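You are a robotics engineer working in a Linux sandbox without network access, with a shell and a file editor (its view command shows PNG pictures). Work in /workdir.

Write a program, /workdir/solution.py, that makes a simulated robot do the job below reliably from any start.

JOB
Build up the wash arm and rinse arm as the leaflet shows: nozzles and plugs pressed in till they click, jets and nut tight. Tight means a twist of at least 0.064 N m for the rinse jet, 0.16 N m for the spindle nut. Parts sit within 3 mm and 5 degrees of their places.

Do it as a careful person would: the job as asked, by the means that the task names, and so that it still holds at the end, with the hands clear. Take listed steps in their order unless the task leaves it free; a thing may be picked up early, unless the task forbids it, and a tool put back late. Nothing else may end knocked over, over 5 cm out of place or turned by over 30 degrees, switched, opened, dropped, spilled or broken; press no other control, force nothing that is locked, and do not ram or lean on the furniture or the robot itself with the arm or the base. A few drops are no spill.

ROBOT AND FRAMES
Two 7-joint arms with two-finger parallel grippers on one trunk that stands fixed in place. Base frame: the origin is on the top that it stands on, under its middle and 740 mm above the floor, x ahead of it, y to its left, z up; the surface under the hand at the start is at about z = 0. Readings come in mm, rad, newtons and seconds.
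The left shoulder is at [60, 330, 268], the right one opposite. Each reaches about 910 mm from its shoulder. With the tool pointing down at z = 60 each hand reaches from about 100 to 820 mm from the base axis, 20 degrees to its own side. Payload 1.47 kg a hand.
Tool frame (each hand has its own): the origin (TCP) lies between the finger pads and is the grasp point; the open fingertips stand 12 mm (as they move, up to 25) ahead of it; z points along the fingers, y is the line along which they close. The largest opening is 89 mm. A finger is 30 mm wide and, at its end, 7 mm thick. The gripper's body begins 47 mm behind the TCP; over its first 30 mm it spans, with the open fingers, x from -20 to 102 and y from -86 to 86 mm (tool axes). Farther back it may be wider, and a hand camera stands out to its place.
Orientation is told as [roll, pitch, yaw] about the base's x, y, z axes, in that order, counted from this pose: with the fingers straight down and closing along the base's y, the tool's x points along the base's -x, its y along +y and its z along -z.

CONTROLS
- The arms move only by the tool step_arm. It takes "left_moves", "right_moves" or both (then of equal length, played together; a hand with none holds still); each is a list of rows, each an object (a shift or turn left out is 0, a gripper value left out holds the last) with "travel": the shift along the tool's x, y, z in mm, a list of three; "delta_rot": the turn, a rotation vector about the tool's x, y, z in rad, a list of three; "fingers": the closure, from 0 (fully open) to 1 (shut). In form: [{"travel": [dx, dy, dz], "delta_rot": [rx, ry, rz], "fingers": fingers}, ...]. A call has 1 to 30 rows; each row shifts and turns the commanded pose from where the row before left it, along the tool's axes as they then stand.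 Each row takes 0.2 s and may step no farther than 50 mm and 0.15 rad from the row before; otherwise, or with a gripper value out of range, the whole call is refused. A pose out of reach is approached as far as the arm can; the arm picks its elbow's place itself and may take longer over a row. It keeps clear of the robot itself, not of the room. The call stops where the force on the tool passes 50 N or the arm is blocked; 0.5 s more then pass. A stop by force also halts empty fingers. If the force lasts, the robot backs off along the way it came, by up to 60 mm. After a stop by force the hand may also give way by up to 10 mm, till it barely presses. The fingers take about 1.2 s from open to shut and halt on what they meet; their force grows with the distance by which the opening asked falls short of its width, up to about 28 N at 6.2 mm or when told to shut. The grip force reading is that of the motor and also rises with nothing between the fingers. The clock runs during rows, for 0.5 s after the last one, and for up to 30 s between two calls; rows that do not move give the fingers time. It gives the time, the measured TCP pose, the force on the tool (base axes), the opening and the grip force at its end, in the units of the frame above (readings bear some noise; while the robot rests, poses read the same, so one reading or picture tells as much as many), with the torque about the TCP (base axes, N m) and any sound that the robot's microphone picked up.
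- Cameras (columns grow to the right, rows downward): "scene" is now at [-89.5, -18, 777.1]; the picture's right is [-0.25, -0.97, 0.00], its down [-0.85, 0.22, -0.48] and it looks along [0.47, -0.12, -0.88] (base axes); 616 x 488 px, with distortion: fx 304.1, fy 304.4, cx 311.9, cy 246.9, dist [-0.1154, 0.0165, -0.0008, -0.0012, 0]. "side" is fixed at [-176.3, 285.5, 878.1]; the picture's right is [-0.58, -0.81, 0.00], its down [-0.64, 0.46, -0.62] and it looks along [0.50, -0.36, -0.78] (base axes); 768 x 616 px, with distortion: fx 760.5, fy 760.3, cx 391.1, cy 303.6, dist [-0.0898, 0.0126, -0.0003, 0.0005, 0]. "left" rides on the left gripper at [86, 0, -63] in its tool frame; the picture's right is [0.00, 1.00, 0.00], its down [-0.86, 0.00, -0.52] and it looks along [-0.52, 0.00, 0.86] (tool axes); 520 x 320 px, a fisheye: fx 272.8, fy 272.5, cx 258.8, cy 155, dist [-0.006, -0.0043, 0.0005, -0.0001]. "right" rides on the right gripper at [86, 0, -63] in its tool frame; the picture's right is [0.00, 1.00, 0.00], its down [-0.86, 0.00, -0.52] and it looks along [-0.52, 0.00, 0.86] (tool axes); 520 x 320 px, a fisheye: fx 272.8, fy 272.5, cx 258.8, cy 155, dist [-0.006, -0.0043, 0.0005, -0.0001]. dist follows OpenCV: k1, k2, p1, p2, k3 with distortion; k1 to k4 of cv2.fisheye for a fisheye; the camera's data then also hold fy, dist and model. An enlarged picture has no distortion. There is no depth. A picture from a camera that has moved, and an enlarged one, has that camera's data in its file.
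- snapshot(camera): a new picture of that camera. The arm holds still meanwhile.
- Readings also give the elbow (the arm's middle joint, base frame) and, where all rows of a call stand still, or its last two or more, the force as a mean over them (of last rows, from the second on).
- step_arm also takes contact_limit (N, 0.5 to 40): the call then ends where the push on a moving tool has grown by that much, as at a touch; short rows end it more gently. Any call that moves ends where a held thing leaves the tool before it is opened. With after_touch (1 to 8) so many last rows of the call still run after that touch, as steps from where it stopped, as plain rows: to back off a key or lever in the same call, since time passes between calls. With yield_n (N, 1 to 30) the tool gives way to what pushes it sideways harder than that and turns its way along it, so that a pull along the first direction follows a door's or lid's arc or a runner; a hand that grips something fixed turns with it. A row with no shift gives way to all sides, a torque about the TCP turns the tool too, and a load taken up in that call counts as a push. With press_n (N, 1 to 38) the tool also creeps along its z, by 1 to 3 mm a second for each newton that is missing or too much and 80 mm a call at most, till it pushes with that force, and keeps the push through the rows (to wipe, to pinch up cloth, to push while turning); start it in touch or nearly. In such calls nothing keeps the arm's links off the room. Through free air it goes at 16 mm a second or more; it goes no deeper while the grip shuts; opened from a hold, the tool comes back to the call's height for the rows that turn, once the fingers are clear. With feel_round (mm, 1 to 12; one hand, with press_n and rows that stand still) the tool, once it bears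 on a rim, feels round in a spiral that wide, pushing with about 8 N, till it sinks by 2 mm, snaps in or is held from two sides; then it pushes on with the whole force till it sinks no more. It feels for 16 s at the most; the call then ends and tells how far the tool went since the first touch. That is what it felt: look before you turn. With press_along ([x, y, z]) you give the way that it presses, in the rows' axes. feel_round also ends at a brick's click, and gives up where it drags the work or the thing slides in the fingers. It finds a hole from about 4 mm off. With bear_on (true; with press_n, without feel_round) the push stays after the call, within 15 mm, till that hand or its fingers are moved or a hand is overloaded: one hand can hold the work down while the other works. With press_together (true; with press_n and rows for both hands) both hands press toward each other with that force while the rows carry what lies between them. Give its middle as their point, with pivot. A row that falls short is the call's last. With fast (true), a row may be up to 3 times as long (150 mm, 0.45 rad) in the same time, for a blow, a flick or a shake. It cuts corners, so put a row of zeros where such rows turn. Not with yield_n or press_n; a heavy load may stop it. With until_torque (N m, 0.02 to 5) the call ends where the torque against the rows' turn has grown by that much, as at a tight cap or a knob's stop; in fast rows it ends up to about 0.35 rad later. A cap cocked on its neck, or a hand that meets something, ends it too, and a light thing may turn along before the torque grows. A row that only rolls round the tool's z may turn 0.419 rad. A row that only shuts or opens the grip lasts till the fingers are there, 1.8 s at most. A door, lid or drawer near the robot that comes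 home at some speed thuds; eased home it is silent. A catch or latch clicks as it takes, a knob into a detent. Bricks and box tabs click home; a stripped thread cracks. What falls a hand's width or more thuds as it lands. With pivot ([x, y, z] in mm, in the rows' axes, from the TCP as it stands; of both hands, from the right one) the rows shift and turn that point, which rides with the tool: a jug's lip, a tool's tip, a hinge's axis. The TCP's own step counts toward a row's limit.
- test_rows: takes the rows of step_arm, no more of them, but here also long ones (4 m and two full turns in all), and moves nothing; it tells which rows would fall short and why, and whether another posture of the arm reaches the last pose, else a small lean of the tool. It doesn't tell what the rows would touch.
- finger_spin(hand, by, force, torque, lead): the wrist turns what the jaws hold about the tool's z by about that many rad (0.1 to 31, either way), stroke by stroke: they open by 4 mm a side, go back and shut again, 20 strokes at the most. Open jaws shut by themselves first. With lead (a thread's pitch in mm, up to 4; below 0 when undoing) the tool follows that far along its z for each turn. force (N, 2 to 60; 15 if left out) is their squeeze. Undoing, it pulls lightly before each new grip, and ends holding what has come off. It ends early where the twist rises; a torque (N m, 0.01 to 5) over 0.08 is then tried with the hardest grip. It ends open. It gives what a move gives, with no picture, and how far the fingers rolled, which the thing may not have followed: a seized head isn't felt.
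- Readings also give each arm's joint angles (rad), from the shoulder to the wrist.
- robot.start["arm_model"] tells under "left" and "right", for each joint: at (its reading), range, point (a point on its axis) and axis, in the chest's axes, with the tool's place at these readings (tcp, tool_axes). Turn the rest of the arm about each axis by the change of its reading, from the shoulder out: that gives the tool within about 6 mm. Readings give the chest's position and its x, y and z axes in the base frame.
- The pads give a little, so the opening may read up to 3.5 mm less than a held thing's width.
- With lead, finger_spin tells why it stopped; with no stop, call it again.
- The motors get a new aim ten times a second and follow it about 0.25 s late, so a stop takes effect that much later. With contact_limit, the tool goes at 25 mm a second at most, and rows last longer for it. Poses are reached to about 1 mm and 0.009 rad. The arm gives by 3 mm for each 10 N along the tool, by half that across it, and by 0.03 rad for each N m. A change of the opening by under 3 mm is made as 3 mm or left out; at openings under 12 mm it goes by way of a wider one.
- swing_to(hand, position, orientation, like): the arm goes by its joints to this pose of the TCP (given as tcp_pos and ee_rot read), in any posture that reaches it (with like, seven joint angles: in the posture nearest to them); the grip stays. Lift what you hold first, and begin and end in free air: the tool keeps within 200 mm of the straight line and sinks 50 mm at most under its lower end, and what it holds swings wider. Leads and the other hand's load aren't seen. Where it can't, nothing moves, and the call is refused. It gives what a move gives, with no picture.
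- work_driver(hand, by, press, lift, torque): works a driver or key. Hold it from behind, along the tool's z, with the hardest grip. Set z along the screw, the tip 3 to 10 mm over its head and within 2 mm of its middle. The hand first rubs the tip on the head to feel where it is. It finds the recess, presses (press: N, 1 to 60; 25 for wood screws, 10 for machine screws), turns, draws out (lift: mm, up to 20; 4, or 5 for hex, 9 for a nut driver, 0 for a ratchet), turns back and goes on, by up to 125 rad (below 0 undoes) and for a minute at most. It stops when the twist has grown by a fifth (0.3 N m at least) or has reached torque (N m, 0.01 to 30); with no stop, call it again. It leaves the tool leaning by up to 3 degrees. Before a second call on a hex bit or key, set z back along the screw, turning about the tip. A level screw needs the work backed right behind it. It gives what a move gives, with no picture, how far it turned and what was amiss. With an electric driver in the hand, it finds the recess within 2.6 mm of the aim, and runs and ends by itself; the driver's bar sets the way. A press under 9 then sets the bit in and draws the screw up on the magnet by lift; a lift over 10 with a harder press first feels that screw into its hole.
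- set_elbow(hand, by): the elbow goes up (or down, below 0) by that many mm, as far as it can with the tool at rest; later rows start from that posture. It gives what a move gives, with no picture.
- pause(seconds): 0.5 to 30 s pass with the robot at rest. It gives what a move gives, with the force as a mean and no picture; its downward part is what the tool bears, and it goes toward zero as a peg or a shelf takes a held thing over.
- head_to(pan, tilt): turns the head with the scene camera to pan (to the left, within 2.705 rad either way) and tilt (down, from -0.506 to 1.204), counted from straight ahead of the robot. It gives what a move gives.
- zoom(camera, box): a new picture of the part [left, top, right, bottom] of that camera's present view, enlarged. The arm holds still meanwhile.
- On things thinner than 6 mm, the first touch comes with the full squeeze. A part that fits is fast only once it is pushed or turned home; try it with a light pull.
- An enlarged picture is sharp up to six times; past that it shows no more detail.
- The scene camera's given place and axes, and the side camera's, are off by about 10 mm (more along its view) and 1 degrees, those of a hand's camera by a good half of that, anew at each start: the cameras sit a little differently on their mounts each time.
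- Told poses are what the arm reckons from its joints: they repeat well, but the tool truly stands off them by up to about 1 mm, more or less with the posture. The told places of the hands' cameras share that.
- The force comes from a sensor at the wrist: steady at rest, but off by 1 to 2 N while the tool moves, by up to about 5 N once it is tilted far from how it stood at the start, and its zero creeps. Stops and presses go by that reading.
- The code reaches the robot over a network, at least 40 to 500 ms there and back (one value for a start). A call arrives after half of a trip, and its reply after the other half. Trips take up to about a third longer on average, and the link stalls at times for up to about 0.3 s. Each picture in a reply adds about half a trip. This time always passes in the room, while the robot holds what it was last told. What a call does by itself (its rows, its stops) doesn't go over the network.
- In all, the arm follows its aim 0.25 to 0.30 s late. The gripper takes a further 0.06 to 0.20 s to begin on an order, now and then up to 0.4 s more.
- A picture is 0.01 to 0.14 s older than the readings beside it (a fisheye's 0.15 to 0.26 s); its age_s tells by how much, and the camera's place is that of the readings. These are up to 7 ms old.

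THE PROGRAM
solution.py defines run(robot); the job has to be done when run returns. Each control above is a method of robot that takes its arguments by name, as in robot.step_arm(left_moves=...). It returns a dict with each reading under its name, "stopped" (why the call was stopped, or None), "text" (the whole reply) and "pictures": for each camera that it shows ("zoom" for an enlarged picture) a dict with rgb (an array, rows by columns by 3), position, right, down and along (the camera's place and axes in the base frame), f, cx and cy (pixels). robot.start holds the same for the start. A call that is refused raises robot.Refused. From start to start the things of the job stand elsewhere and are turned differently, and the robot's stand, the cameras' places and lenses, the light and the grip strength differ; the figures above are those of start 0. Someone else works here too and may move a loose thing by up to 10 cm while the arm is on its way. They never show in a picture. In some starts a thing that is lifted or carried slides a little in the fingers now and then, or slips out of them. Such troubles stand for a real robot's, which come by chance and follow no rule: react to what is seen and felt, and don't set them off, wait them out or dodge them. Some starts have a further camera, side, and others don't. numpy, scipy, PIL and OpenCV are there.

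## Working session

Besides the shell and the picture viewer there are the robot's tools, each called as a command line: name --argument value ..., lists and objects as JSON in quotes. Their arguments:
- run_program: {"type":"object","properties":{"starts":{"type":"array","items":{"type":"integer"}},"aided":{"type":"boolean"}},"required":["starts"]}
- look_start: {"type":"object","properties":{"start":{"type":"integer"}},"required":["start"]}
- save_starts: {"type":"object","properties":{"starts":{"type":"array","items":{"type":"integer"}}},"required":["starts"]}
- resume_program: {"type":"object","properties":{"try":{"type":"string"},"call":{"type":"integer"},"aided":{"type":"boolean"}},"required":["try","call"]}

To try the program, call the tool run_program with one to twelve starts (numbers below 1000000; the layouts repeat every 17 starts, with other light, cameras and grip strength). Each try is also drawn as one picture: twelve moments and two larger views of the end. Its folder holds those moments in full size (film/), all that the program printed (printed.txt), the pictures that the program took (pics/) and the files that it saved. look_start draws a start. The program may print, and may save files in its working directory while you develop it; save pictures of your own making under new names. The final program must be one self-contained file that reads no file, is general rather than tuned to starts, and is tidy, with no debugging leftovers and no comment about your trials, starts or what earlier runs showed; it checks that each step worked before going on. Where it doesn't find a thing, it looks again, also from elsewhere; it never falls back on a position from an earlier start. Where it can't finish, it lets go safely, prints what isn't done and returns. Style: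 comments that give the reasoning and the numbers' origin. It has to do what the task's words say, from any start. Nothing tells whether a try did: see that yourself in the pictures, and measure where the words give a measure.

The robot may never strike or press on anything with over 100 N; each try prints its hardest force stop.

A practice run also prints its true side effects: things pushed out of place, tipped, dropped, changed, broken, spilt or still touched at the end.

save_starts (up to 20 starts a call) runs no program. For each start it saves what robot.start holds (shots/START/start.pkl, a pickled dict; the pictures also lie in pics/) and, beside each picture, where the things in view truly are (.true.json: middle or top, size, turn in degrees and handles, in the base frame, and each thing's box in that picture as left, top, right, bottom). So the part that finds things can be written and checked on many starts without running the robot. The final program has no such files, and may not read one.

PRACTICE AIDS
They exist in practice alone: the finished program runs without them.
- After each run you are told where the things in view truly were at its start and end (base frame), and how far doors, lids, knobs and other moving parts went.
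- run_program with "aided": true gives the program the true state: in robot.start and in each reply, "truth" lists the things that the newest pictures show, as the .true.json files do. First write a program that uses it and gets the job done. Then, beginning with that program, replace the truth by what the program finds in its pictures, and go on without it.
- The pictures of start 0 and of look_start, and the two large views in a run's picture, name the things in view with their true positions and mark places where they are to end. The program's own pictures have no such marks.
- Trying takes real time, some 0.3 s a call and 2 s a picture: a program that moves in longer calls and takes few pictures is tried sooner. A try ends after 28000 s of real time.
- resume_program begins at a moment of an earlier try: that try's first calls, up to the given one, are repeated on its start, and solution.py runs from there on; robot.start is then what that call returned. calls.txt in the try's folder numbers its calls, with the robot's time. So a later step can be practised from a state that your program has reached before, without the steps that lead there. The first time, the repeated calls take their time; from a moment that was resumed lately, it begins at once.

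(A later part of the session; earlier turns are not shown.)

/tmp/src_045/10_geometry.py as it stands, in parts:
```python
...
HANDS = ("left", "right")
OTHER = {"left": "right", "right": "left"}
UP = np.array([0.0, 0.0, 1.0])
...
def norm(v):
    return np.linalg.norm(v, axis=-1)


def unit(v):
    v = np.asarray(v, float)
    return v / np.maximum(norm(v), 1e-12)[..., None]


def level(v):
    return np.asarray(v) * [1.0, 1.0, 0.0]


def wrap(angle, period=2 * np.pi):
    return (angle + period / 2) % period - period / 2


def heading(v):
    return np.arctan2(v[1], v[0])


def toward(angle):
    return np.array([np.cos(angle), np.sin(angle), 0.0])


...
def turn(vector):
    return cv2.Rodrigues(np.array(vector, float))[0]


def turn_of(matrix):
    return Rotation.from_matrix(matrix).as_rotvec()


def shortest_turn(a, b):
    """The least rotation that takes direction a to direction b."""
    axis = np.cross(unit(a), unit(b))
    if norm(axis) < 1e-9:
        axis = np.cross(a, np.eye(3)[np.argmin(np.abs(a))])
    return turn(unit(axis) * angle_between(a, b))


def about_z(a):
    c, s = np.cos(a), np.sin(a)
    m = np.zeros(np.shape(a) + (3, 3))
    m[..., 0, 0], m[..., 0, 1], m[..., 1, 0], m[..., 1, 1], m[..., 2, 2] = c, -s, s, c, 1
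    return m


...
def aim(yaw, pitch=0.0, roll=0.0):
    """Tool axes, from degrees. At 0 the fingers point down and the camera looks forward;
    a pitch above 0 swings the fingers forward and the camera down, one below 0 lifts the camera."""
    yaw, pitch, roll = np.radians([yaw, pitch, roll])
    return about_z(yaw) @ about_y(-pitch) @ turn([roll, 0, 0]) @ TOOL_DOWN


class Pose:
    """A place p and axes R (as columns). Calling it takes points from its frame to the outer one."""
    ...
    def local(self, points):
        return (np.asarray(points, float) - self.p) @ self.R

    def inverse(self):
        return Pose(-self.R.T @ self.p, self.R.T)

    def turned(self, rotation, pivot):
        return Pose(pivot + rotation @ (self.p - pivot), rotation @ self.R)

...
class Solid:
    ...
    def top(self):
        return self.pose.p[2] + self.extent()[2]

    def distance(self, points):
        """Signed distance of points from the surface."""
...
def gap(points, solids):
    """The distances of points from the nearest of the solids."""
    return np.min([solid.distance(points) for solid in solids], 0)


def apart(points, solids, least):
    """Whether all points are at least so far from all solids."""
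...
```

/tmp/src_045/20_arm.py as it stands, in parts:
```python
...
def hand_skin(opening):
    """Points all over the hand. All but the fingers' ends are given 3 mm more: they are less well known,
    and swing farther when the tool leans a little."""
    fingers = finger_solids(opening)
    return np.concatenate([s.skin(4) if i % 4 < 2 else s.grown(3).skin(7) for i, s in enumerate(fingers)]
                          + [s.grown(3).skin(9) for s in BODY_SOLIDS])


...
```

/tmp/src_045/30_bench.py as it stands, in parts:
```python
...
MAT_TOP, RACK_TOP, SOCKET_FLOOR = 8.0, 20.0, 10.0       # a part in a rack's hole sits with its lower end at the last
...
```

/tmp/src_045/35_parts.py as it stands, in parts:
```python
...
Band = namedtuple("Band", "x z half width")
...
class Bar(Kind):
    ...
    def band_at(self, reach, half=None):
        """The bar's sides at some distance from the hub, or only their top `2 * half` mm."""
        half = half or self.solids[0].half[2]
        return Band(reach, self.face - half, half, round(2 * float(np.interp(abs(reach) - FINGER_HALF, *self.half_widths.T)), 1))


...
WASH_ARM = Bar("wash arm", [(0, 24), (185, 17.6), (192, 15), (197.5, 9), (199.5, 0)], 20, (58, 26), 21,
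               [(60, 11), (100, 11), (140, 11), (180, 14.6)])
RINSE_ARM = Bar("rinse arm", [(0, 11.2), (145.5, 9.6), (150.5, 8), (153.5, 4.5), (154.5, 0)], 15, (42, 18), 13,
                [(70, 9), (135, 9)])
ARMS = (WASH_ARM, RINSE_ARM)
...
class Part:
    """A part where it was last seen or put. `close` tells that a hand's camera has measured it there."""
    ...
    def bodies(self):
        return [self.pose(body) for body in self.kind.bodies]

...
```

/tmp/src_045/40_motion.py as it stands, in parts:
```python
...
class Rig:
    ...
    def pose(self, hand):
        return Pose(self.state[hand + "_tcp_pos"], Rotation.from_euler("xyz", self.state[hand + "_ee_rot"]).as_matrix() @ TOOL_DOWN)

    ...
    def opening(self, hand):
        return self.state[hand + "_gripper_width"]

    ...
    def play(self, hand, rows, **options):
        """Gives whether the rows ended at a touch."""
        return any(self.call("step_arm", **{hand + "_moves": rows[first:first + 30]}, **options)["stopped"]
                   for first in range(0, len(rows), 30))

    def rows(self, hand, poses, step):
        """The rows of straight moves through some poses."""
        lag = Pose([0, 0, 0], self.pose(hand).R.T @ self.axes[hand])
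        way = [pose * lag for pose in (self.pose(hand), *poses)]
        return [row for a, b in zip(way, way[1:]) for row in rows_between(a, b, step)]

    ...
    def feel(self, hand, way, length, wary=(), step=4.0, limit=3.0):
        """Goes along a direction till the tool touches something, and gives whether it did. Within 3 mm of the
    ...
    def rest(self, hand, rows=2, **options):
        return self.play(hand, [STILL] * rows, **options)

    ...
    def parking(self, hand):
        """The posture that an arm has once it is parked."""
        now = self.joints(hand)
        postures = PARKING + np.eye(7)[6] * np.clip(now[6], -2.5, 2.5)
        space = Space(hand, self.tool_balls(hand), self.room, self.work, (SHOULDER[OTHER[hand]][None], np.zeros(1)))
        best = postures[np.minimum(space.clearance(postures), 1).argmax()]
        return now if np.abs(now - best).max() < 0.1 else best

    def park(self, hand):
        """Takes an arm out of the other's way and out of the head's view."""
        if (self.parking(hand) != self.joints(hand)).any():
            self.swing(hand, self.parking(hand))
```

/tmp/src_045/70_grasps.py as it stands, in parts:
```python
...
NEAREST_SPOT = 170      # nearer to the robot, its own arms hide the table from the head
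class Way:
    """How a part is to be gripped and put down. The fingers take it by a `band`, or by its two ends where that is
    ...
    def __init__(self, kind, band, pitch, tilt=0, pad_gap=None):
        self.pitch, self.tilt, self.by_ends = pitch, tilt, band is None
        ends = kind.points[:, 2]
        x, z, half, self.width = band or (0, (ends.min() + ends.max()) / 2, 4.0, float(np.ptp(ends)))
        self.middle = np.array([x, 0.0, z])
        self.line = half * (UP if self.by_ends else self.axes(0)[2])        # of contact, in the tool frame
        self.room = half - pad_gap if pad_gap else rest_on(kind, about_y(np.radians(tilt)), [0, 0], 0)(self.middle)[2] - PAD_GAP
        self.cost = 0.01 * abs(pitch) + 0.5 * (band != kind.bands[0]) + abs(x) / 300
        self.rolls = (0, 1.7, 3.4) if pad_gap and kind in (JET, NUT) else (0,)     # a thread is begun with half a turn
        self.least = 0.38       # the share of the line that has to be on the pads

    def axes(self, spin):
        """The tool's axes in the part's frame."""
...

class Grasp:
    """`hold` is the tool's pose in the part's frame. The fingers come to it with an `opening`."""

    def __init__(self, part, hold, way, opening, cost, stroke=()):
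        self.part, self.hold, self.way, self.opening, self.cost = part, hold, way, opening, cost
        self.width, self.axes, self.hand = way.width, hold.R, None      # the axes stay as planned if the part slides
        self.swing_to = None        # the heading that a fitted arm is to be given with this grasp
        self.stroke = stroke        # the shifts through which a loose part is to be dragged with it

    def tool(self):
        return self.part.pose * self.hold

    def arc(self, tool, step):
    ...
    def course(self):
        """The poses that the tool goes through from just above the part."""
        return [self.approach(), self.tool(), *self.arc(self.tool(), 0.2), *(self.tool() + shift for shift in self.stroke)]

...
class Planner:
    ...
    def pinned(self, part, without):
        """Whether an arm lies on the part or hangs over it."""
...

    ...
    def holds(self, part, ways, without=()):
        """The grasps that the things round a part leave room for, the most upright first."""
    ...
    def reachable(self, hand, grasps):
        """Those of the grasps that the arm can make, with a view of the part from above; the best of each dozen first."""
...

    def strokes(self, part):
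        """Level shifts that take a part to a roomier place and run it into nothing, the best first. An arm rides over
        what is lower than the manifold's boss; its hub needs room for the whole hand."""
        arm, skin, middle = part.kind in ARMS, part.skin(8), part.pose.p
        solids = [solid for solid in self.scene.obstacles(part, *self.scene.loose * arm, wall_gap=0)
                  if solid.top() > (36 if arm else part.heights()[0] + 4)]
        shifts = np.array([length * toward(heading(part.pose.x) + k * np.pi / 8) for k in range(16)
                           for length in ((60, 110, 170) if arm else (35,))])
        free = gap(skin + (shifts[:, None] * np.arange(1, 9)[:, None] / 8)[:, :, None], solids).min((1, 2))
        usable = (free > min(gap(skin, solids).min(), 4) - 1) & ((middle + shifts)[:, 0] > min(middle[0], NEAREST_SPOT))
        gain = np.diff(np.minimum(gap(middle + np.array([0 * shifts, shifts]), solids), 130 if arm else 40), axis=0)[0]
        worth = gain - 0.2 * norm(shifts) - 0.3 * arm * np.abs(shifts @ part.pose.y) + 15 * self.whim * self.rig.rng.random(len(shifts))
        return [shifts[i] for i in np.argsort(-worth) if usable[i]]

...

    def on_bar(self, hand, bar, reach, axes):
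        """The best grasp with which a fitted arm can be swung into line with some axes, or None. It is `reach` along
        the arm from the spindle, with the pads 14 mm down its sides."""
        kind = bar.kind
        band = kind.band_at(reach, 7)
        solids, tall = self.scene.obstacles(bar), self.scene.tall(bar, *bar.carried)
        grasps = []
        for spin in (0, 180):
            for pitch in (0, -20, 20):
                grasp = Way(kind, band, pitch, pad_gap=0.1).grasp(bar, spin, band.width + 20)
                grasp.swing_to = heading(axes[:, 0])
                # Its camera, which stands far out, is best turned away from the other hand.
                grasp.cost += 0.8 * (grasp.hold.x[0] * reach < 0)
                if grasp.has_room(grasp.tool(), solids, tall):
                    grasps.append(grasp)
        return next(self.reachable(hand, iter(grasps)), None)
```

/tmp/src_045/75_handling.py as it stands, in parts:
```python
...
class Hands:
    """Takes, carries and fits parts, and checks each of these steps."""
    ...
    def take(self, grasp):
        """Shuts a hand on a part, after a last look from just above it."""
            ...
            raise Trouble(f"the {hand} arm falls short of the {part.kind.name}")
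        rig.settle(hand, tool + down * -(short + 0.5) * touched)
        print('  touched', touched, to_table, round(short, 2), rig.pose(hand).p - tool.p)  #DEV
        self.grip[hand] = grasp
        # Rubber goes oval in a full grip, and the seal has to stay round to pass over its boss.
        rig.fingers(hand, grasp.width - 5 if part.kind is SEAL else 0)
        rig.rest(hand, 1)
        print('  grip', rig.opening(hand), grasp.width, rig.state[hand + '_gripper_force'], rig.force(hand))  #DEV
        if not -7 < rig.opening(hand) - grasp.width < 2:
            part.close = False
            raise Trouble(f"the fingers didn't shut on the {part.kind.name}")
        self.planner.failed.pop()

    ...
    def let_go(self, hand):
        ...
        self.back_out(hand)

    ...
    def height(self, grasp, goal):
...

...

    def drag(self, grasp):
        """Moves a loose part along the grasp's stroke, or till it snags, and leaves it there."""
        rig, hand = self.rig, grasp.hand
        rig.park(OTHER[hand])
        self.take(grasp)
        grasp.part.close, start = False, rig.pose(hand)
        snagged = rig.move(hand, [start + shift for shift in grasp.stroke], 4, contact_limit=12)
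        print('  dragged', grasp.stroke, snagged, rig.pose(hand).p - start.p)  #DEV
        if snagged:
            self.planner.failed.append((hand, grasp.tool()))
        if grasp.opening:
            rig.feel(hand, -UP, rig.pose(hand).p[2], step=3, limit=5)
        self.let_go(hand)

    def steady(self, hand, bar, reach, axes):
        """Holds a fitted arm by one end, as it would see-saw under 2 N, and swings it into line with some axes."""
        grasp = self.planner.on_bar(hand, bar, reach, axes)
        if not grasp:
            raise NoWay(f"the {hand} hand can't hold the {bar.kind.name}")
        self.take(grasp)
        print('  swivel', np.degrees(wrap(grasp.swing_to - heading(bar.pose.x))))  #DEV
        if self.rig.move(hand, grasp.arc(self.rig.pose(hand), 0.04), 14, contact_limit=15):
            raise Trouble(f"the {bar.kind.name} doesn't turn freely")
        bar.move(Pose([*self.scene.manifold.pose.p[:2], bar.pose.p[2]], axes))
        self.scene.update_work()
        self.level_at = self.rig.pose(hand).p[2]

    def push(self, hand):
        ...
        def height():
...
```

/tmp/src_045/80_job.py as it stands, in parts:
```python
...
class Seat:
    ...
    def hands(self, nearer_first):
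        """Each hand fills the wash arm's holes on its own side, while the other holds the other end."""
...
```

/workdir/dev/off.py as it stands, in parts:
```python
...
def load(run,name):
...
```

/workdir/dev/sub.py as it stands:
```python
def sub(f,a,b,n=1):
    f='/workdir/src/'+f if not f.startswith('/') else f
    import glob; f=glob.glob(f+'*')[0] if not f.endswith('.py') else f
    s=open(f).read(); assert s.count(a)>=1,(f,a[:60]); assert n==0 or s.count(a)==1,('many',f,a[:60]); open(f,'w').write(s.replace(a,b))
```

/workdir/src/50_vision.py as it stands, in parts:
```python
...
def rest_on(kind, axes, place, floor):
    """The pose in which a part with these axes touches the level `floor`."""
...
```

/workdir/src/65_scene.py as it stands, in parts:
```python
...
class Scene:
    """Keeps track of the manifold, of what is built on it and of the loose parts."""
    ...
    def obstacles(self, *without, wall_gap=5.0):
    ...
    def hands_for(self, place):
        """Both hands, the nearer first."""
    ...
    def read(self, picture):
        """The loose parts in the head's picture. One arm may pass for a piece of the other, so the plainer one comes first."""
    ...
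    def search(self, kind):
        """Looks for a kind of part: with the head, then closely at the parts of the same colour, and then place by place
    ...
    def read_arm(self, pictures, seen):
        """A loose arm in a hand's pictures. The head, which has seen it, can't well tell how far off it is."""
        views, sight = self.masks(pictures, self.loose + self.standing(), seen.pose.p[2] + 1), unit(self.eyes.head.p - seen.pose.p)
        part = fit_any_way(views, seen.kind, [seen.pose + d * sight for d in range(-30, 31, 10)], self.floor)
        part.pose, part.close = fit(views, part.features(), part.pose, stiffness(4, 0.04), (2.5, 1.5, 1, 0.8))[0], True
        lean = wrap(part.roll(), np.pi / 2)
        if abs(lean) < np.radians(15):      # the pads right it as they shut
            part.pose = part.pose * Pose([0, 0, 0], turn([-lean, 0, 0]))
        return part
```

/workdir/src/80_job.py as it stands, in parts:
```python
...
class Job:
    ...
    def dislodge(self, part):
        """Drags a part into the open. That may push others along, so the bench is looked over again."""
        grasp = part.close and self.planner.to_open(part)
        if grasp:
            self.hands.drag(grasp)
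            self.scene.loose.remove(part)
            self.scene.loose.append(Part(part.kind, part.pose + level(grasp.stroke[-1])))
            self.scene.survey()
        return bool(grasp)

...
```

```bash
cd /workdir && python3 - <<'P'
exec(open('/workdir/dev/sub.py').read())
sub('65', '''        if abs(lean) < np.radians(15):      # the pads right it as they shut''', '''        if abs(lean) * part.kind.half_widths[0, 1] < 6:     # so little is hard to tell, and the pads right it as they shut''')
sub('70', '''        self.least = 0.38       # the share of the line that has to be on the pads
''', '''        self.least = 0.38       # the share of the line that has to be on the pads
        self.give = 7.0         # how much less than the width the opening may read, as the pads are soft
''')
sub('70', '''class Grasp:
    """`hold` is the tool's pose in the part's frame. The fingers come to it with an `opening`."""

    def __init__(self, part, hold, way, opening, cost, stroke=()):''', '''class BarWay(Way):
    """For a loose arm that lies in any way. The pads stand upright beside its bar, and may roll it as they shut."""

    def __init__(self, part, reach, pitch):
        band, roll = part.kind.band_at(reach), part.roll()
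        super().__init__(part.kind, band, pitch)
        self.skew, self.width = turn([-roll, 0, 0]), round(band.width * abs(np.cos(roll)) + 2 * band.half * abs(np.sin(roll)), 1)
        self.give += self.width - 2 * band.half

    def axes(self, spin):
        return self.skew @ super().axes(spin)


class Grasp:
    """`hold` is the tool's pose in the part's frame. The fingers come to it with an `opening`."""

    def __init__(self, part, hold, way, opening, cost):''')
sub('70', '''        self.stroke = stroke        # the shifts through which a loose part is to be dragged with it

    def tool(self):
        return self.part.pose * self.hold
''', '''        self.legs = []              # the lists of poses through which a loose part is to be dragged, seen from the tool

    def tool(self):
        return self.part.pose * self.hold

    def dragging(self, *legs, cost=0.0):
        """The same grasp, for dragging the part. Each leg is a list of poses that begins with the part at rest."""
        grasp = Grasp(self.part, self.hold, self.way, self.opening, self.cost + cost)
        grasp.legs = [[self.tool().inverse() * pose for pose in leg] for leg in legs]
        return grasp

    def track(self):
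        return [self.tool() * pose for leg in self.legs for pose in leg][1:]
''')
sub('70', '''*(self.tool() + shift for shift in self.stroke)]''', '''*self.track()]''')
s=open('src/70_grasps.py').read()
i=s.index('    def strokes(self, part):'); j=s.index('    def on_bar(self')
new='''    def barriers(self, part):
        """What a part can't be dragged through. An arm rides over whatever is lower than the manifold's boss."""
        arm = part.kind in ARMS
        return [solid for solid in self.scene.obstacles(part, *self.scene.loose * arm, wall_gap=0)
                if solid.top() > (36 if arm else part.heights()[0] + 4)]

    def strokes(self, part):
        """Level shifts that take a part to a roomier place and run it into nothing, the best first.
        An arm's hub needs room for the whole hand."""
        arm, skin, middle, solids = part.kind in ARMS, part.skin(8), part.pose.p, self.barriers(part)
        shifts = np.array([length * toward(heading(part.pose.x) + k * np.pi / 8) for k in range(16)
                           for length in ((60, 110, 170) if arm else (35,))])
        free = gap(skin + (shifts[:, None] * np.arange(1, 9)[:, None] / 8)[:, :, None], solids).min((1, 2))
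        usable = (free > min(gap(skin, solids).min(), 4) - 1) & ((middle + shifts)[:, 0] > min(middle[0], NEAREST_SPOT))
        gain = np.diff(np.minimum(gap(middle + np.array([0 * shifts, shifts]), solids), 130 if arm else 40), axis=0)[0]
        worth = (gain - 0.2 * norm(shifts) - 0.3 * arm * np.abs(shifts @ np.cross(UP, part.pose.x))
                 + 15 * self.whim * self.rig.rng.random(len(shifts)))
        return [shifts[i] for i in np.argsort(-worth) if usable[i]]

    def pulls(self, part):
        """Grasps on a loose arm's bar that draw it along, the gripped end ahead and raised over what lies in its way."""
        rise = UP * (3 if self.pinned(part, ()) else 25)
        ways = [BarWay(part, side * reach, pitch) for reach in np.arange(48, part.kind.radius - 10, 30)
                for side in (1, -1) for pitch in (0, -30, 30)]
        for stroke, hold in product(self.strokes(part), list(self.holds(part, ways))):
            if (hold.tool().p - part.pose.p) @ unit(stroke) > -15:
                yield hold.dragging([hold.tool() + shift for shift in (0, rise, *(rise + stroke * k / 5 for k in range(1, 6)))])

    def shoves(self, part, strokes, above=0.0):
        """Poses of the shut fingers from which they push a part along: 3 mm behind it, at least 4 mm below its top,
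        and above some share of its height."""
        (low, high), body = part.heights(), np.concatenate(part.bodies())
        heights = np.arange(low + 2 + above * (high - low), high - 4, 2)
        for stroke, pitch, spin, z in product(strokes, (0, -30, 30, -50), (90, 270, 0, 180), heights):
            ahead, axes = unit(level(stroke)), aim(np.degrees(heading(stroke)) + spin, pitch)
            skin = hand_skin(0) @ axes.T
            ends = skin[skin[:, 2] < skin[:, 2].min() + high - z]
            middle = part.pose(part.kind.bulk * UP)
            back = (ends - ends.mean(0)) @ ahead, (middle - body) @ ahead
            tool = Pose(level(middle - ends.mean(0)) - (back[0].max() + back[1].max() + 3) * ahead + (z - skin[:, 2].min()) * UP, axes)
            grasp = Grasp(part, part.pose.inverse() * tool, Way(part.kind, Band(0, 0, 0, 0), pitch), 0, 0.01 * abs(pitch) + 0.05 * (z - low))
            yield grasp.dragging([tool + (stroke + 3 * ahead) * k / 5 for k in range(6)])

    def flips(self, part):
        """Grasps that turn an arm over, end over end. It is stood on its far end, swung round to where there is room,
        and tipped by 25 degrees; the table then turns it between the pads as it is laid down. The rinse arm tips with the
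        hand, but the wash arm hangs plumb. The hand draws it a little meanwhile, so that the foot never has to be pushed."""
        kind, barriers = part.kind, self.barriers(part)
        clutter = [solid for solid in self.scene.obstacles(part) if solid.top() > MAT_TOP]
        ways = [BarWay(part, side * (kind.radius - 40), pitch) for side in (1, -1) for pitch in (-60, -45, -30, 30)]
        found = []
        for hold in self.grasps(part, ways):
            tool, grip = hold.tool(), part.pose(hold.way.middle)
            foot = part.pose(hold.way.middle * [-kind.radius / abs(hold.way.middle[0]), 1, 1])
            length, raising = norm(grip - foot), turn_of(shortest_turn(grip - foot, UP))
            stand = [tool] + [tool.turned(turn(raising * k / 6), foot) + (10 + 5 * k) * UP for k in range(7)]
            for swing in np.arange(-6, 7) * np.pi / 6 if tool.z @ level(foot - grip) > 0 else ():
                axis = about_z(swing) @ unit(raising)
                way, tip = np.cross(axis, UP), np.radians(25)
                strip = level(foot) + np.arange(60, 1.1 * length + 40, 10)[:, None] * way + 20 * UP
                if gap(strip, barriers).min() < 40 or strip[len(strip) // 2, 0] < NEAREST_SPOT:
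                    continue
                swung = [stand[-1].turned(about_z(swing * k / 6), foot) for k in range(1, 7)]
                tipped = turn(tip * axis) @ swung[-1].R
                righting = turn_of(shortest_turn(tipped[:, 2], -UP))
                lay = []
                for share, angle in zip(np.linspace(0, 1, 9), np.linspace(tip * (kind is RINSE_ARM), np.arccos(30 / length), 9)):
                    axes = turn(share * righting) @ tipped
                    point = level(foot) + length * (1.1 * np.sin(angle) * way + np.cos(angle) * UP) + 15 * UP
                    lay.append(Pose(point - axes @ tool.local(grip), axes))
                found.append(hold.dragging(stand + swung + [lay[0] + (foot[2] + 25) * UP], lay,
                                           cost=0.2 * abs(swing) + 3 * np.mean(gap(strip, clutter) < 30)))
        return sorted(found, key=lambda grasp: grasp.cost)

    def to_open(self, part):
        """A grasp that helps a part out of a place or attitude in which it can't be picked up, or None.
        An arm on its side is pushed over by the top of its hub."""
        solids, tall = self.scene.obstacles(part), self.scene.tall(part)

        def has_room(grasp):
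            return all(grasp.has_room(pose, solids, tall) for pose in [grasp.tool(), *grasp.track()])

        if part.kind in ARMS:
            roll = np.degrees(abs(part.roll()))
            over = self.flips(part) if roll > 150 else self.shoves(part, [10 * UP - 45 * part.pose.z] * (70 < roll < 110), 0.65)
            options = [over, self.pulls(part)]
        else:
            options = [self.shoves(part, self.strokes(part))]
        for grasps in options:
            grasps = list(islice(filter(has_room, grasps), 120))
            for hand in self.scene.hands_for(part.pose.p):
                if grasp := next(self.reachable(hand, iter(grasps)), None):
                    return grasp
        return None

'''
open('src/70_grasps.py','w').write(s[:i]+new+s[j:])
sub('75', '''        if not -7 < rig.opening(hand) - grasp.width < 2:''', '''        if not -grasp.way.give < rig.opening(hand) - grasp.width < 2:''')
s=open('src/75_handling.py').read()
i=s.index('    def drag(self, grasp):'); j=s.index('    def steady(self')
new='''    def drag(self, grasp):
        """Moves a loose part along the grasp's legs, and lowers it after each till it rests. Where it snags it is left,
        unless it would be left standing on end. Gives how far the hand has gone."""
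        rig, hand = self.rig, grasp.hand
        rig.park(OTHER[hand])
        self.take(grasp)
        grasp.part.close, start, snagged = False, rig.pose(hand), False
        for leg in takewhile(lambda _: not snagged, grasp.legs):
            scale = [1, 1, rig.pose(hand).p[2] / (start * leg[0]).p[2]]     # to the height at which it does rest
            poses = [Pose((start * pose).p * scale, start.R @ pose.R) for pose in leg]
            snagged = rig.play(hand, rig.rows(hand, poses[1:], 5), contact_limit=8 + 6 * len(grasp.legs))
            print('  dragged', snagged, rig.pose(hand).p - start.p, 'to', rig.pose(hand).p, rig.opening(hand), self.push(hand))  #DEV
            if snagged:
                self.planner.failed.append((hand, grasp.tool()))
            if snagged and leg is not grasp.legs[-1]:
                rig.play(hand, rig.rows(hand, poses[np.argmin([norm(pose.p - rig.pose(hand).p) for pose in poses]):0:-1], 10))
            if grasp.opening:
                rig.feel(hand, -UP, rig.pose(hand).p[2], step=2.5, limit=4)
                print('  rests', rig.pose(hand).p, self.push(hand))  #DEV
        gone = rig.pose(hand).p - start.p
        self.let_go(hand)
        return gone

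'''
open('src/75_handling.py','w').write(s[:i]+new+s[j:])
sub('80', '''            self.hands.drag(grasp)
            self.scene.loose.remove(part)
            self.scene.loose.append(Part(part.kind, part.pose + level(grasp.stroke[-1])))
''', '''            part.pose += level(self.hands.drag(grasp))
''')
P
sed -n 1,200p dev/mock.py
```

```text
# kinematic mock: python3 dev/mock.py layout...   (tests planning and job logic only)
import glob,sys,time,json,re,traceback
src=''.join(open(f).read() for f in sorted(glob.glob('/workdir/src/*.py')))
src='\n'.join(l for l in src.split('\n') if not ('#DEV' in l and ('.index' in l or 'ckpt' in l)))
V='-v' in sys.argv
exec(re.sub(r'\bprint\((.*#DEV)',r'say(\1',src))
np.set_printoptions(precision=1,suppress=True,linewidth=170)
def say(*a):
    if V or a[0] in ('blocker of',): print('   ',*a)
CAMERA_AXES = np.array([[0, -0.856, -0.517], [1, 0, 0], [0, -0.517, 0.856]])
class Refused(Exception): pass
class Robot:
    Refused=Refused
    def __init__(s):
        s.q={h:PARKING[2].copy() for h in HANDS}; s.w={h:88.7 for h in HANDS}; s.t=0; s.start=s.reply(); s.job=None; s.calls=0
    def reply(s,stopped=None,text='',**k):
        r=dict(text=text,stopped=stopped,**k)
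        for h in HANDS:
            T=tool_pose(h,s.q[h]); r[h+'_tcp_pos']=T.p; r[h+'_ee_rot']=Rotation.from_matrix(T.R@TOOL_DOWN).as_euler('xyz'); r[h+'_joint angles']=s.q[h]; r[h+'_gripper_width']=s.w[h]; r[h+'_contact_force']=[0,0,0]; r[h+'_gripper_force']=0
        return r
    def swing_to(s,hand,like,**k): s.t+=1.5+np.abs(s.q[hand]-like).max(); s.calls+=1; s.q[hand]=np.array(like); return s.reply()
    def finger_spin(s,**k): s.t+=80; return s.reply('rose to the torque',**{'fingers rolled':34})
    def step_arm(s,**k):
        s.calls+=1
        for h in HANDS:
            rows=k.get(h+'_moves',[]); s.t+=0.2*len(rows)+0.45
            for row in rows:
                T=tool_pose(h,s.q[h]); assert norm(np.array(row.get('travel',[0,0,0.])))<=50 and (norm(np.array(row.get('delta_rot',[0,0,0.])))<=0.15 or 'travel' not in row)
                if 'fingers' in row:
                    g=s.job.hands.grip[h]; s.w[h]=max(88.7*(1-row['fingers']),g.width if g else 0); continue
                if row==STILL: continue
                p=follow(h,s.q[h],T*Pose(row.get('travel',[0,0,0]),turn(row.get('delta_rot',[0,0,0]))))
                if p is None: raise RuntimeError('row fails '+h+str(s.q[h]))
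                s.q[h]=p[-1]
        return s.reply(text='heard: snap' if 'left_moves' in k and 'right_moves' in k else '')
K={k.name:k for k in SMALL_KINDS+ARMS}
def layout(n,rng):
    T=json.load(open(f'/workdir/shots/{n}/pics/000_scene.true.json'))['things']; parts=[]
    m=[t for t in T if 'manifold' in t['name']][0]; bench=Pose([320,-50,0] if n==4 else m['centre'][:2]+[0])
    for t in T:
        if t['name'] in K:
            k=K[t['name']]; R=about_z(np.radians(t['yaw']))@turn(np.radians(t['tilt'])*np.eye(3)[0 if k in ARMS else 1]); h=k.points[:,2]
            p=Pose(np.array(t['centre'])-R@[0,0,(h.min()+h.max())/2],R)
            if t['tilt'] in (0,90,180) and k not in ARMS: p=rest_on(k,R,p.p,min((0,8,10),key=lambda f:abs(f-p(k.points)[:,2].min())))
            parts.append(Part(k,p))
    return bench,Part(MANIFOLD,Pose(m['centre'][:2]+[0],about_z(np.radians(-5 if n==4 else 0))),close=True),parts
def trial(n):
    rng=np.random.default_rng(n); robot=Robot(); bench,man,parts=layout(n%17,rng)
    def init(s,rig): s.rig=rig; s.head=None
    Eyes.__init__=init; Eyes.find_bench=lambda s:s.set_bench(bench); Eyes.calibrate=lambda s:None
    Eyes.shoot=lambda s,name,t,r:Picture(np.zeros((4,4,3),np.float32),s.rig.pose(name)*Pose(CAMERA_AT,CAMERA_AXES),100,[2,2])
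    def survey(s):
        if s.manifold: return
        s.manifold=man; s.loose=parts; s.update_work()
        for k in (NUT,JET,JET,JET,JET):
            while 1:
                p=bench([rng.uniform(-190,90),rng.uniform(-410,-150),0]); f=s.floor(p); lying=k is JET and rng.random()<0.3
                a=Part(k,rest_on(k,about_z(rng.uniform(0,7))@about_y(np.pi/2*lying),p,f))
                if f<=8 and apart(np.concatenate([x.skin(4) for x in a.solids()]),[x for o in parts for x in o.solids()]+s.fixtures[:-2]+man.solids(),4) and apart(a.pose(k.points),s.fixtures[-2:],-0.1): parts.append(a); break
    def inspect(s,place):
        s.views(place,55,185)
        for p in s.loose: p.close|=norm(level(p.pose.p-place))<45 and p.kind not in ARMS
    Scene.survey=survey; Scene.inspect=inspect; Scene.refit=lambda s,pics,part,*a,**k:(part.pose,1.0)
    Hands.centre=lambda s,g,t:None; Hands.is_fast=lambda s,h:True
    def ease(s,hand,most,done=lambda:False):
        if not done(): s.bear(hand,4)
        return done()
    Hands.ease=ease
    globals()['fit']=lambda v,f,start,*a:(start,1.0,None)
    moves=[]; rel=Hands.relocate
    def relocate(s,g,goal): moves.append(f"{g.hand[0]}:{g.part.kind.name.split()[-1]}{g.part.tilt():.0f}>{abs(g.way.tilt):.0f}p{g.way.pitch}{'E' if g.way.by_ends else 'S'*(g.width!=g.part.kind.width)}"); rel(s,g,goal)
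    Hands.relocate=relocate
    job=Job(robot); robot.job=job; job.set_up(); t0=time.time(); res='ok'
    try:
        for seat in job.seats:
            t1=time.time(); job.rig.leeway=0; say('==',seat); job.mount(seat)
            if time.time()-t1>25: moves.append(f'[{seat} {time.time()-t1:.0f}s]')
    except Exception as e:
        res=f'FAIL at {seat}: {e!r}'
        if not isinstance(e,Trouble) or V: traceback.print_exc()
    Hands.relocate=rel; globals().update(job=job,seat=seat)
    print(n,res,f'cpu {time.time()-t0:.0f} sim {robot.t:.0f} calls {robot.calls}',' '.join(moves),flush=True)
for a in sys.argv[1:]:
    if a.isdigit(): trial(int(a))
def why(job,part,ways):
    P=job.planner; G=list(P.grasps(part,ways)); print('geometric',len(G),[(g.way.pitch,round(g.way.tilt),round(np.degrees(angle_between(g.tool().z,-UP)))) for g in G][:14])
    for h in HANDS:
        for g in G[:6]:
            sp=job.rig.space(h,hand_balls(g.opening),alone=True); q=postures(h,g.tool()); n0=len(q)
            q=q[(np.abs(q[:, 0]) < 2.6) & (np.abs(q[:, 2]) < 2.4) & (q[:, 3] > 0.55)]
            c=sp.clearance(q,True) if len(q) else [-99]; hov=sp.above(g.approach())
            print(h,n0,len(q),'best clear %.0f'%np.max(c),q[np.argmax(c)] if len(q) else '', 'hover',hov.p-g.tool().p,'entry',sp.entry([hov,g.approach(),g.tool()],job.rig.joints(h))[1])
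```

```bash
cd /workdir && python3 - <<'P'
s=open('dev/mock.py').read()
s=s.replace("    Hands.centre=lambda","    Scene.read_arm=lambda s,pics,part:Part(part.kind,part.pose*Pose([0,0,0],turn([-wrap(part.roll(),np.pi/2),0,0])),1.0,True)\n    Hands.centre=lambda")
open('dev/mock.py','w').write(s)
P
cat > /tmp/e.py <<'P'
exec(open('/workdir/dev/off.py').read())
def say(*a): pass
import os
which=sys.argv[1]; run,ck=('033_start57',None)
tr=open(f'/workdir/runs/{run}/trace.txt').read(); import re
ck=re.search(r'\[(\d+)\] ===== '+which+' arm',tr)[1]
kind={'wash':WASH_ARM,'rinse':RINSE_ARM}[which]; rng=np.random.default_rng(1)
for n in range(int(sys.argv[3])):
    job=load(run,ck); S=job.scene; S.loose=[p for p in S.loose if p.kind is not kind]
    for h in HANDS: job.rig.state[h+'_joint angles']=job.rig.parking(h)
    while 1:
        R=about_z(rng.uniform(0,7))@turn([np.radians(float(sys.argv[2])),0,0]); p=S.manifold.pose.p+rng.uniform(-1,1,3)*[180,300,0]
        part=Part(kind,rest_on(kind,R,p,0),close=True); sk=part.skin(6)
        low=[s for s in S.obstacles(wall_gap=0) if s.top()<=36 and s.distance(sk*[1,1,0]+[0,0,s.pose.p[2]]).min()<0]
        part.pose=part.pose+max([s.top() for s in low]+[0])*UP
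        if apart(part.skin(6),S.obstacles(wall_gap=0),-1): break
    S.loose.append(part); t0=time.time(); g=job.planner.to_open(part)
    print(part,'roll',round(np.degrees(part.roll())),'pinned',job.planner.pinned(part,()),'->',g and (g.hand,len(g.legs),g.opening,g.way.pitch,g.way.middle[0].round(),round(g.cost,1),g.track()[-1].p),f'{time.time()-t0:.0f}s',flush=True)
P
(OMP_NUM_THREADS=1 python3 /tmp/e.py wash 180 16 > /tmp/a0.txt 2>&1 & OMP_NUM_THREADS=1 python3 /tmp/e.py rinse 180 16 > /tmp/a1.txt 2>&1; wait); cat /tmp/a0.txt /tmp/a1.txt
```

```text
Traceback (most recent call last):
  File "/tmp/e.py", line 17, in <module>
    S.loose.append(part); t0=time.time(); g=job.planner.to_open(part)
                                            ~~~~~~~~~~~~~~~~~~~^^^^^^
  File "<string>", line 2139, in to_open
  File "<string>", line 2104, in flips
  File "<string>", line 1808, in __init__
  File "<string>", line 1760, in __init__
  File "<string>", line 1813, in axes
AttributeError: 'BarWay' object has no attribute 'skew'
Traceback (most recent call last):
  File "/tmp/e.py", line 17, in <module>
    S.loose.append(part); t0=time.time(); g=job.planner.to_open(part)
                                            ~~~~~~~~~~~~~~~~~~~^^^^^^
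  File "<string>", line 2139, in to_open
  File "<string>", line 2104, in flips
  File "<string>", line 1808, in __init__
  File "<string>", line 1760, in __init__
  File "<string>", line 1813, in axes
AttributeError: 'BarWay' object has no attribute 'skew'
```

```bash
cd /workdir && python3 - <<'P'
exec(open('/workdir/dev/sub.py').read())
sub('70','''        super().__init__(part.kind, band, pitch)
        self.skew, self.width = turn([-roll, 0, 0]), round(band.width * abs(np.cos(roll)) + 2 * band.half * abs(np.sin(roll)), 1)
''','''        self.skew = turn([-roll, 0, 0])
        super().__init__(part.kind, band, pitch)
        self.width = round(band.width * abs(np.cos(roll)) + 2 * band.half * abs(np.sin(roll)), 1)
''')
P
(OMP_NUM_THREADS=1 python3 /tmp/e.py wash 180 16 > /tmp/a0.txt 2>&1 & OMP_NUM_THREADS=1 python3 /tmp/e.py rinse 180 16 > /tmp/a1.txt 2>&1; wait); cat /tmp/a0.txt /tmp/a1.txt
```

```text
wash[342.5 146.5  46.8] t180 a125 s1.00 roll 180 pinned False -> ('left', 1, np.float64(57.7), 30, np.float64(48.0), np.float64(2.2), array([280.33, 235.13,  93.32])) 10s
wash[291.1 -59.   47.6] t180 a-59 s1.00 roll 180 pinned False -> ('right', 2, np.float64(50.0), 30, np.float64(-160.0), np.float64(4.0), array([ 601.65, -576.9 ,   61.86])) 1s
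wash[469.7  17.7  43. ] t180 a-110 s1.00 roll 180 pinned False -> ('left', 1, np.float64(57.7), 0, np.float64(-48.0), np.float64(1.4), array([506.58, 119.22,  85.41])) 7s
wash[497.1   5.7  29. ] t180 a-103 s1.00 roll 180 pinned False -> ('left', 1, np.float64(57.7), 0, np.float64(-48.0), np.float64(1.4), array([475.72, 103.23,  71.4 ])) 4s
wash[192.7  37.3  48.7] t180 a110 s1.00 roll 180 pinned False -> ('left', 1, np.float64(57.7), 0, np.float64(48.0), np.float64(2.2), array([155.91, 138.86,  91.11])) 8s
wash[ 291.6 -221.    47.6] t180 a-25 s1.00 roll 180 pinned False -> ('right', 1, np.float64(57.7), 0, np.float64(48.0), np.float64(1.5), array([ 389.6 , -266.41,   90.02])) 6s
wash[521. 146.  29.] t180 a-90 s1.00 roll 180 pinned False -> ('left', 1, np.float64(57.7), 0, np.float64(-48.0), np.float64(1.4), array([520.62, 363.98,  71.4 ])) 9s
wash[278.5 111.   47.6] t180 a-95 s1.00 roll 180 pinned False -> ('left', 1, np.float64(57.7), 0, np.float64(-48.0), np.float64(2.2), array([288.24, 218.56,  90.02])) 9s
wash[212.7 145.2  46.8] t180 a-27 s1.00 roll 180 pinned False -> ('left', 1, np.float64(57.7), 0, np.float64(48.0), np.float64(1.6), array([309.29,  96.82,  89.2 ])) 6s
wash[304.2  64.7  46.8] t180 a150 s1.00 roll 180 pinned False -> ('left', 1, np.float64(57.7), 0, np.float64(48.0), np.float64(2.1), array([210.21, 117.94,  89.2 ])) 6s
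wash[ 192.2 -192.6   47.6] t180 a159 s1.00 roll 180 pinned False -> ('right', 1, np.float64(51.5), 0, np.float64(-138.0), np.float64(1.9), array([ 377.  , -263.81,   90.85])) 3s
wash[ 277.7 -196.    47.6] t180 a40 s1.00 roll 180 pinned False -> ('right', 1, np.float64(57.7), -30, np.float64(-48.0), np.float64(3.3), array([ 194.18, -264.9 ,   94.13])) 4s
wash[464.9  68.6  33. ] t180 a103 s1.00 roll 180 pinned False -> ('left', 1, np.float64(57.7), 0, np.float64(48.0), np.float64(1.4), array([418.57, 163.92,  75.4 ])) 8s
wash[341.7  48.9  46.8] t180 a151 s1.00 roll 180 pinned False -> ('left', 1, np.float64(57.7), 0, np.float64(48.0), np.float64(2.2), array([203.62, 125.72,  89.2 ])) 6s
wash[ 322.5 -284.3   47.6] t180 a180 s1.00 roll 180 pinned False -> ('right', 1, np.float64(57.7), 30, np.float64(48.0), np.float64(2.6), array([ 214.24, -283.97,   94.13])) 5s
wash[ 303.2 -162.3   48.7] t180 a114 s1.00 roll 180 pinned False -> ('right', 2, np.float64(50.0), -45, np.float64(160.0), np.float64(5.7), array([221.21,  23.44,  62.86])) 4s
rinse[342.3 146.9  29. ] t180 a125 s1.00 roll 180 pinned True -> ('left', 1, np.float64(33.7), -30, np.float64(48.0), np.float64(3.3), array([217.43, 324.7 ,  56.75])) 3s
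rinse[199.8 102.4  29. ] t180 a-140 s1.00 roll 180 pinned False -> ('left', 1, np.float64(33.7), 0, np.float64(48.0), np.float64(1.8), array([158.46,  11.42,  74.  ])) 4s
rinse[ 335.  -227.7   29.4] t180 a54 s1.00 roll 180 pinned True -> ('right', 1, np.float64(33.0), 0, np.float64(-78.0), np.float64(2.4), array([ 248.49, -455.73,   52.37])) 5s
rinse[290.8 -58.6  35.1] t180 a-59 s1.00 roll 180 pinned True -> ('right', 1, np.float64(33.7), 0, np.float64(-48.0), np.float64(1.7), array([178.69, 128.32,  58.06])) 3s
rinse[469.5  18.   35.1] t180 a-110 s1.00 roll 180 pinned False -> ('left', 1, np.float64(33.7), 0, np.float64(-48.0), np.float64(1.6), array([506.29, 119.57,  80.06])) 5s
rinse[496.8   6.   25. ] t180 a-103 s1.00 roll 180 pinned False -> ('left', 1, np.float64(33.7), 0, np.float64(48.0), np.float64(1.7), array([472.91, -99.31,  70.  ])) 7s
rinse[ 478.7 -235.    17. ] t180 a77 s1.00 roll 180 pinned False -> ('right', 2, np.float64(32.2), -30, np.float64(115.0), np.float64(4.1), array([513.03, -88.04,  64.5 ])) 3s
rinse[192.4  37.7  25. ] t180 a110 s1.00 roll 180 pinned False -> ('left', 1, np.float64(33.7), 30, np.float64(48.0), np.float64(2.5), array([155.7 , 139.01,  73.89])) 10s
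rinse[ 291.3 -220.6   17. ] t180 a-25 s1.00 roll 180 pinned True -> ('right', 1, np.float64(33.7), -30, np.float64(-48.0), np.float64(3.0), array([ 148.2 , -154.25,   43.89])) 3s
rinse[342.    3.9  39. ] t180 a-1 s1.00 roll 180 pinned True -> ('left', 1, np.float64(33.7), 0, np.float64(-48.0), np.float64(1.8), array([184.07,   7.13,  62.05])) 4s
rinse[520.7 146.3  25. ] t180 a-90 s1.00 roll 180 pinned False -> ('left', 1, np.float64(33.7), 0, np.float64(-48.0), np.float64(1.6), array([520.33, 364.34,  70.  ])) 11s
rinse[278.3 111.4  29. ] t180 a-95 s1.00 roll 180 pinned False -> ('left', 1, np.float64(33.0), 0, np.float64(78.0), np.float64(1.9), array([211.5 ,  39.06,  74.  ])) 10s
rinse[212.4 145.5  17. ] t180 a-27 s1.00 roll 180 pinned True -> ('left', 1, np.float64(33.7), 30, np.float64(-48.0), np.float64(3.5), array([130.43, 212.28,  43.89])) 3s
rinse[303.9  65.   35.1] t180 a150 s1.00 roll 180 pinned True -> ('left', 1, np.float64(33.7), 0, np.float64(48.0), np.float64(2.7), array([166.42, 142.95,  58.06])) 3s
rinse[ 192.  -192.3   25. ] t180 a159 s1.00 roll 180 pinned False -> ('right', 1, np.float64(32.4), 0, np.float64(-108.0), np.float64(2.5), array([ 317.07, -285.93,   70.  ])) 5s
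rinse[ 417.8 -121.5   29.4] t180 a42 s1.00 roll 180 pinned True -> ('right', 1, np.float64(33.7), 0, np.float64(48.0), np.float64(1.7), array([478.57, -34.71,  52.37])) 1s
```

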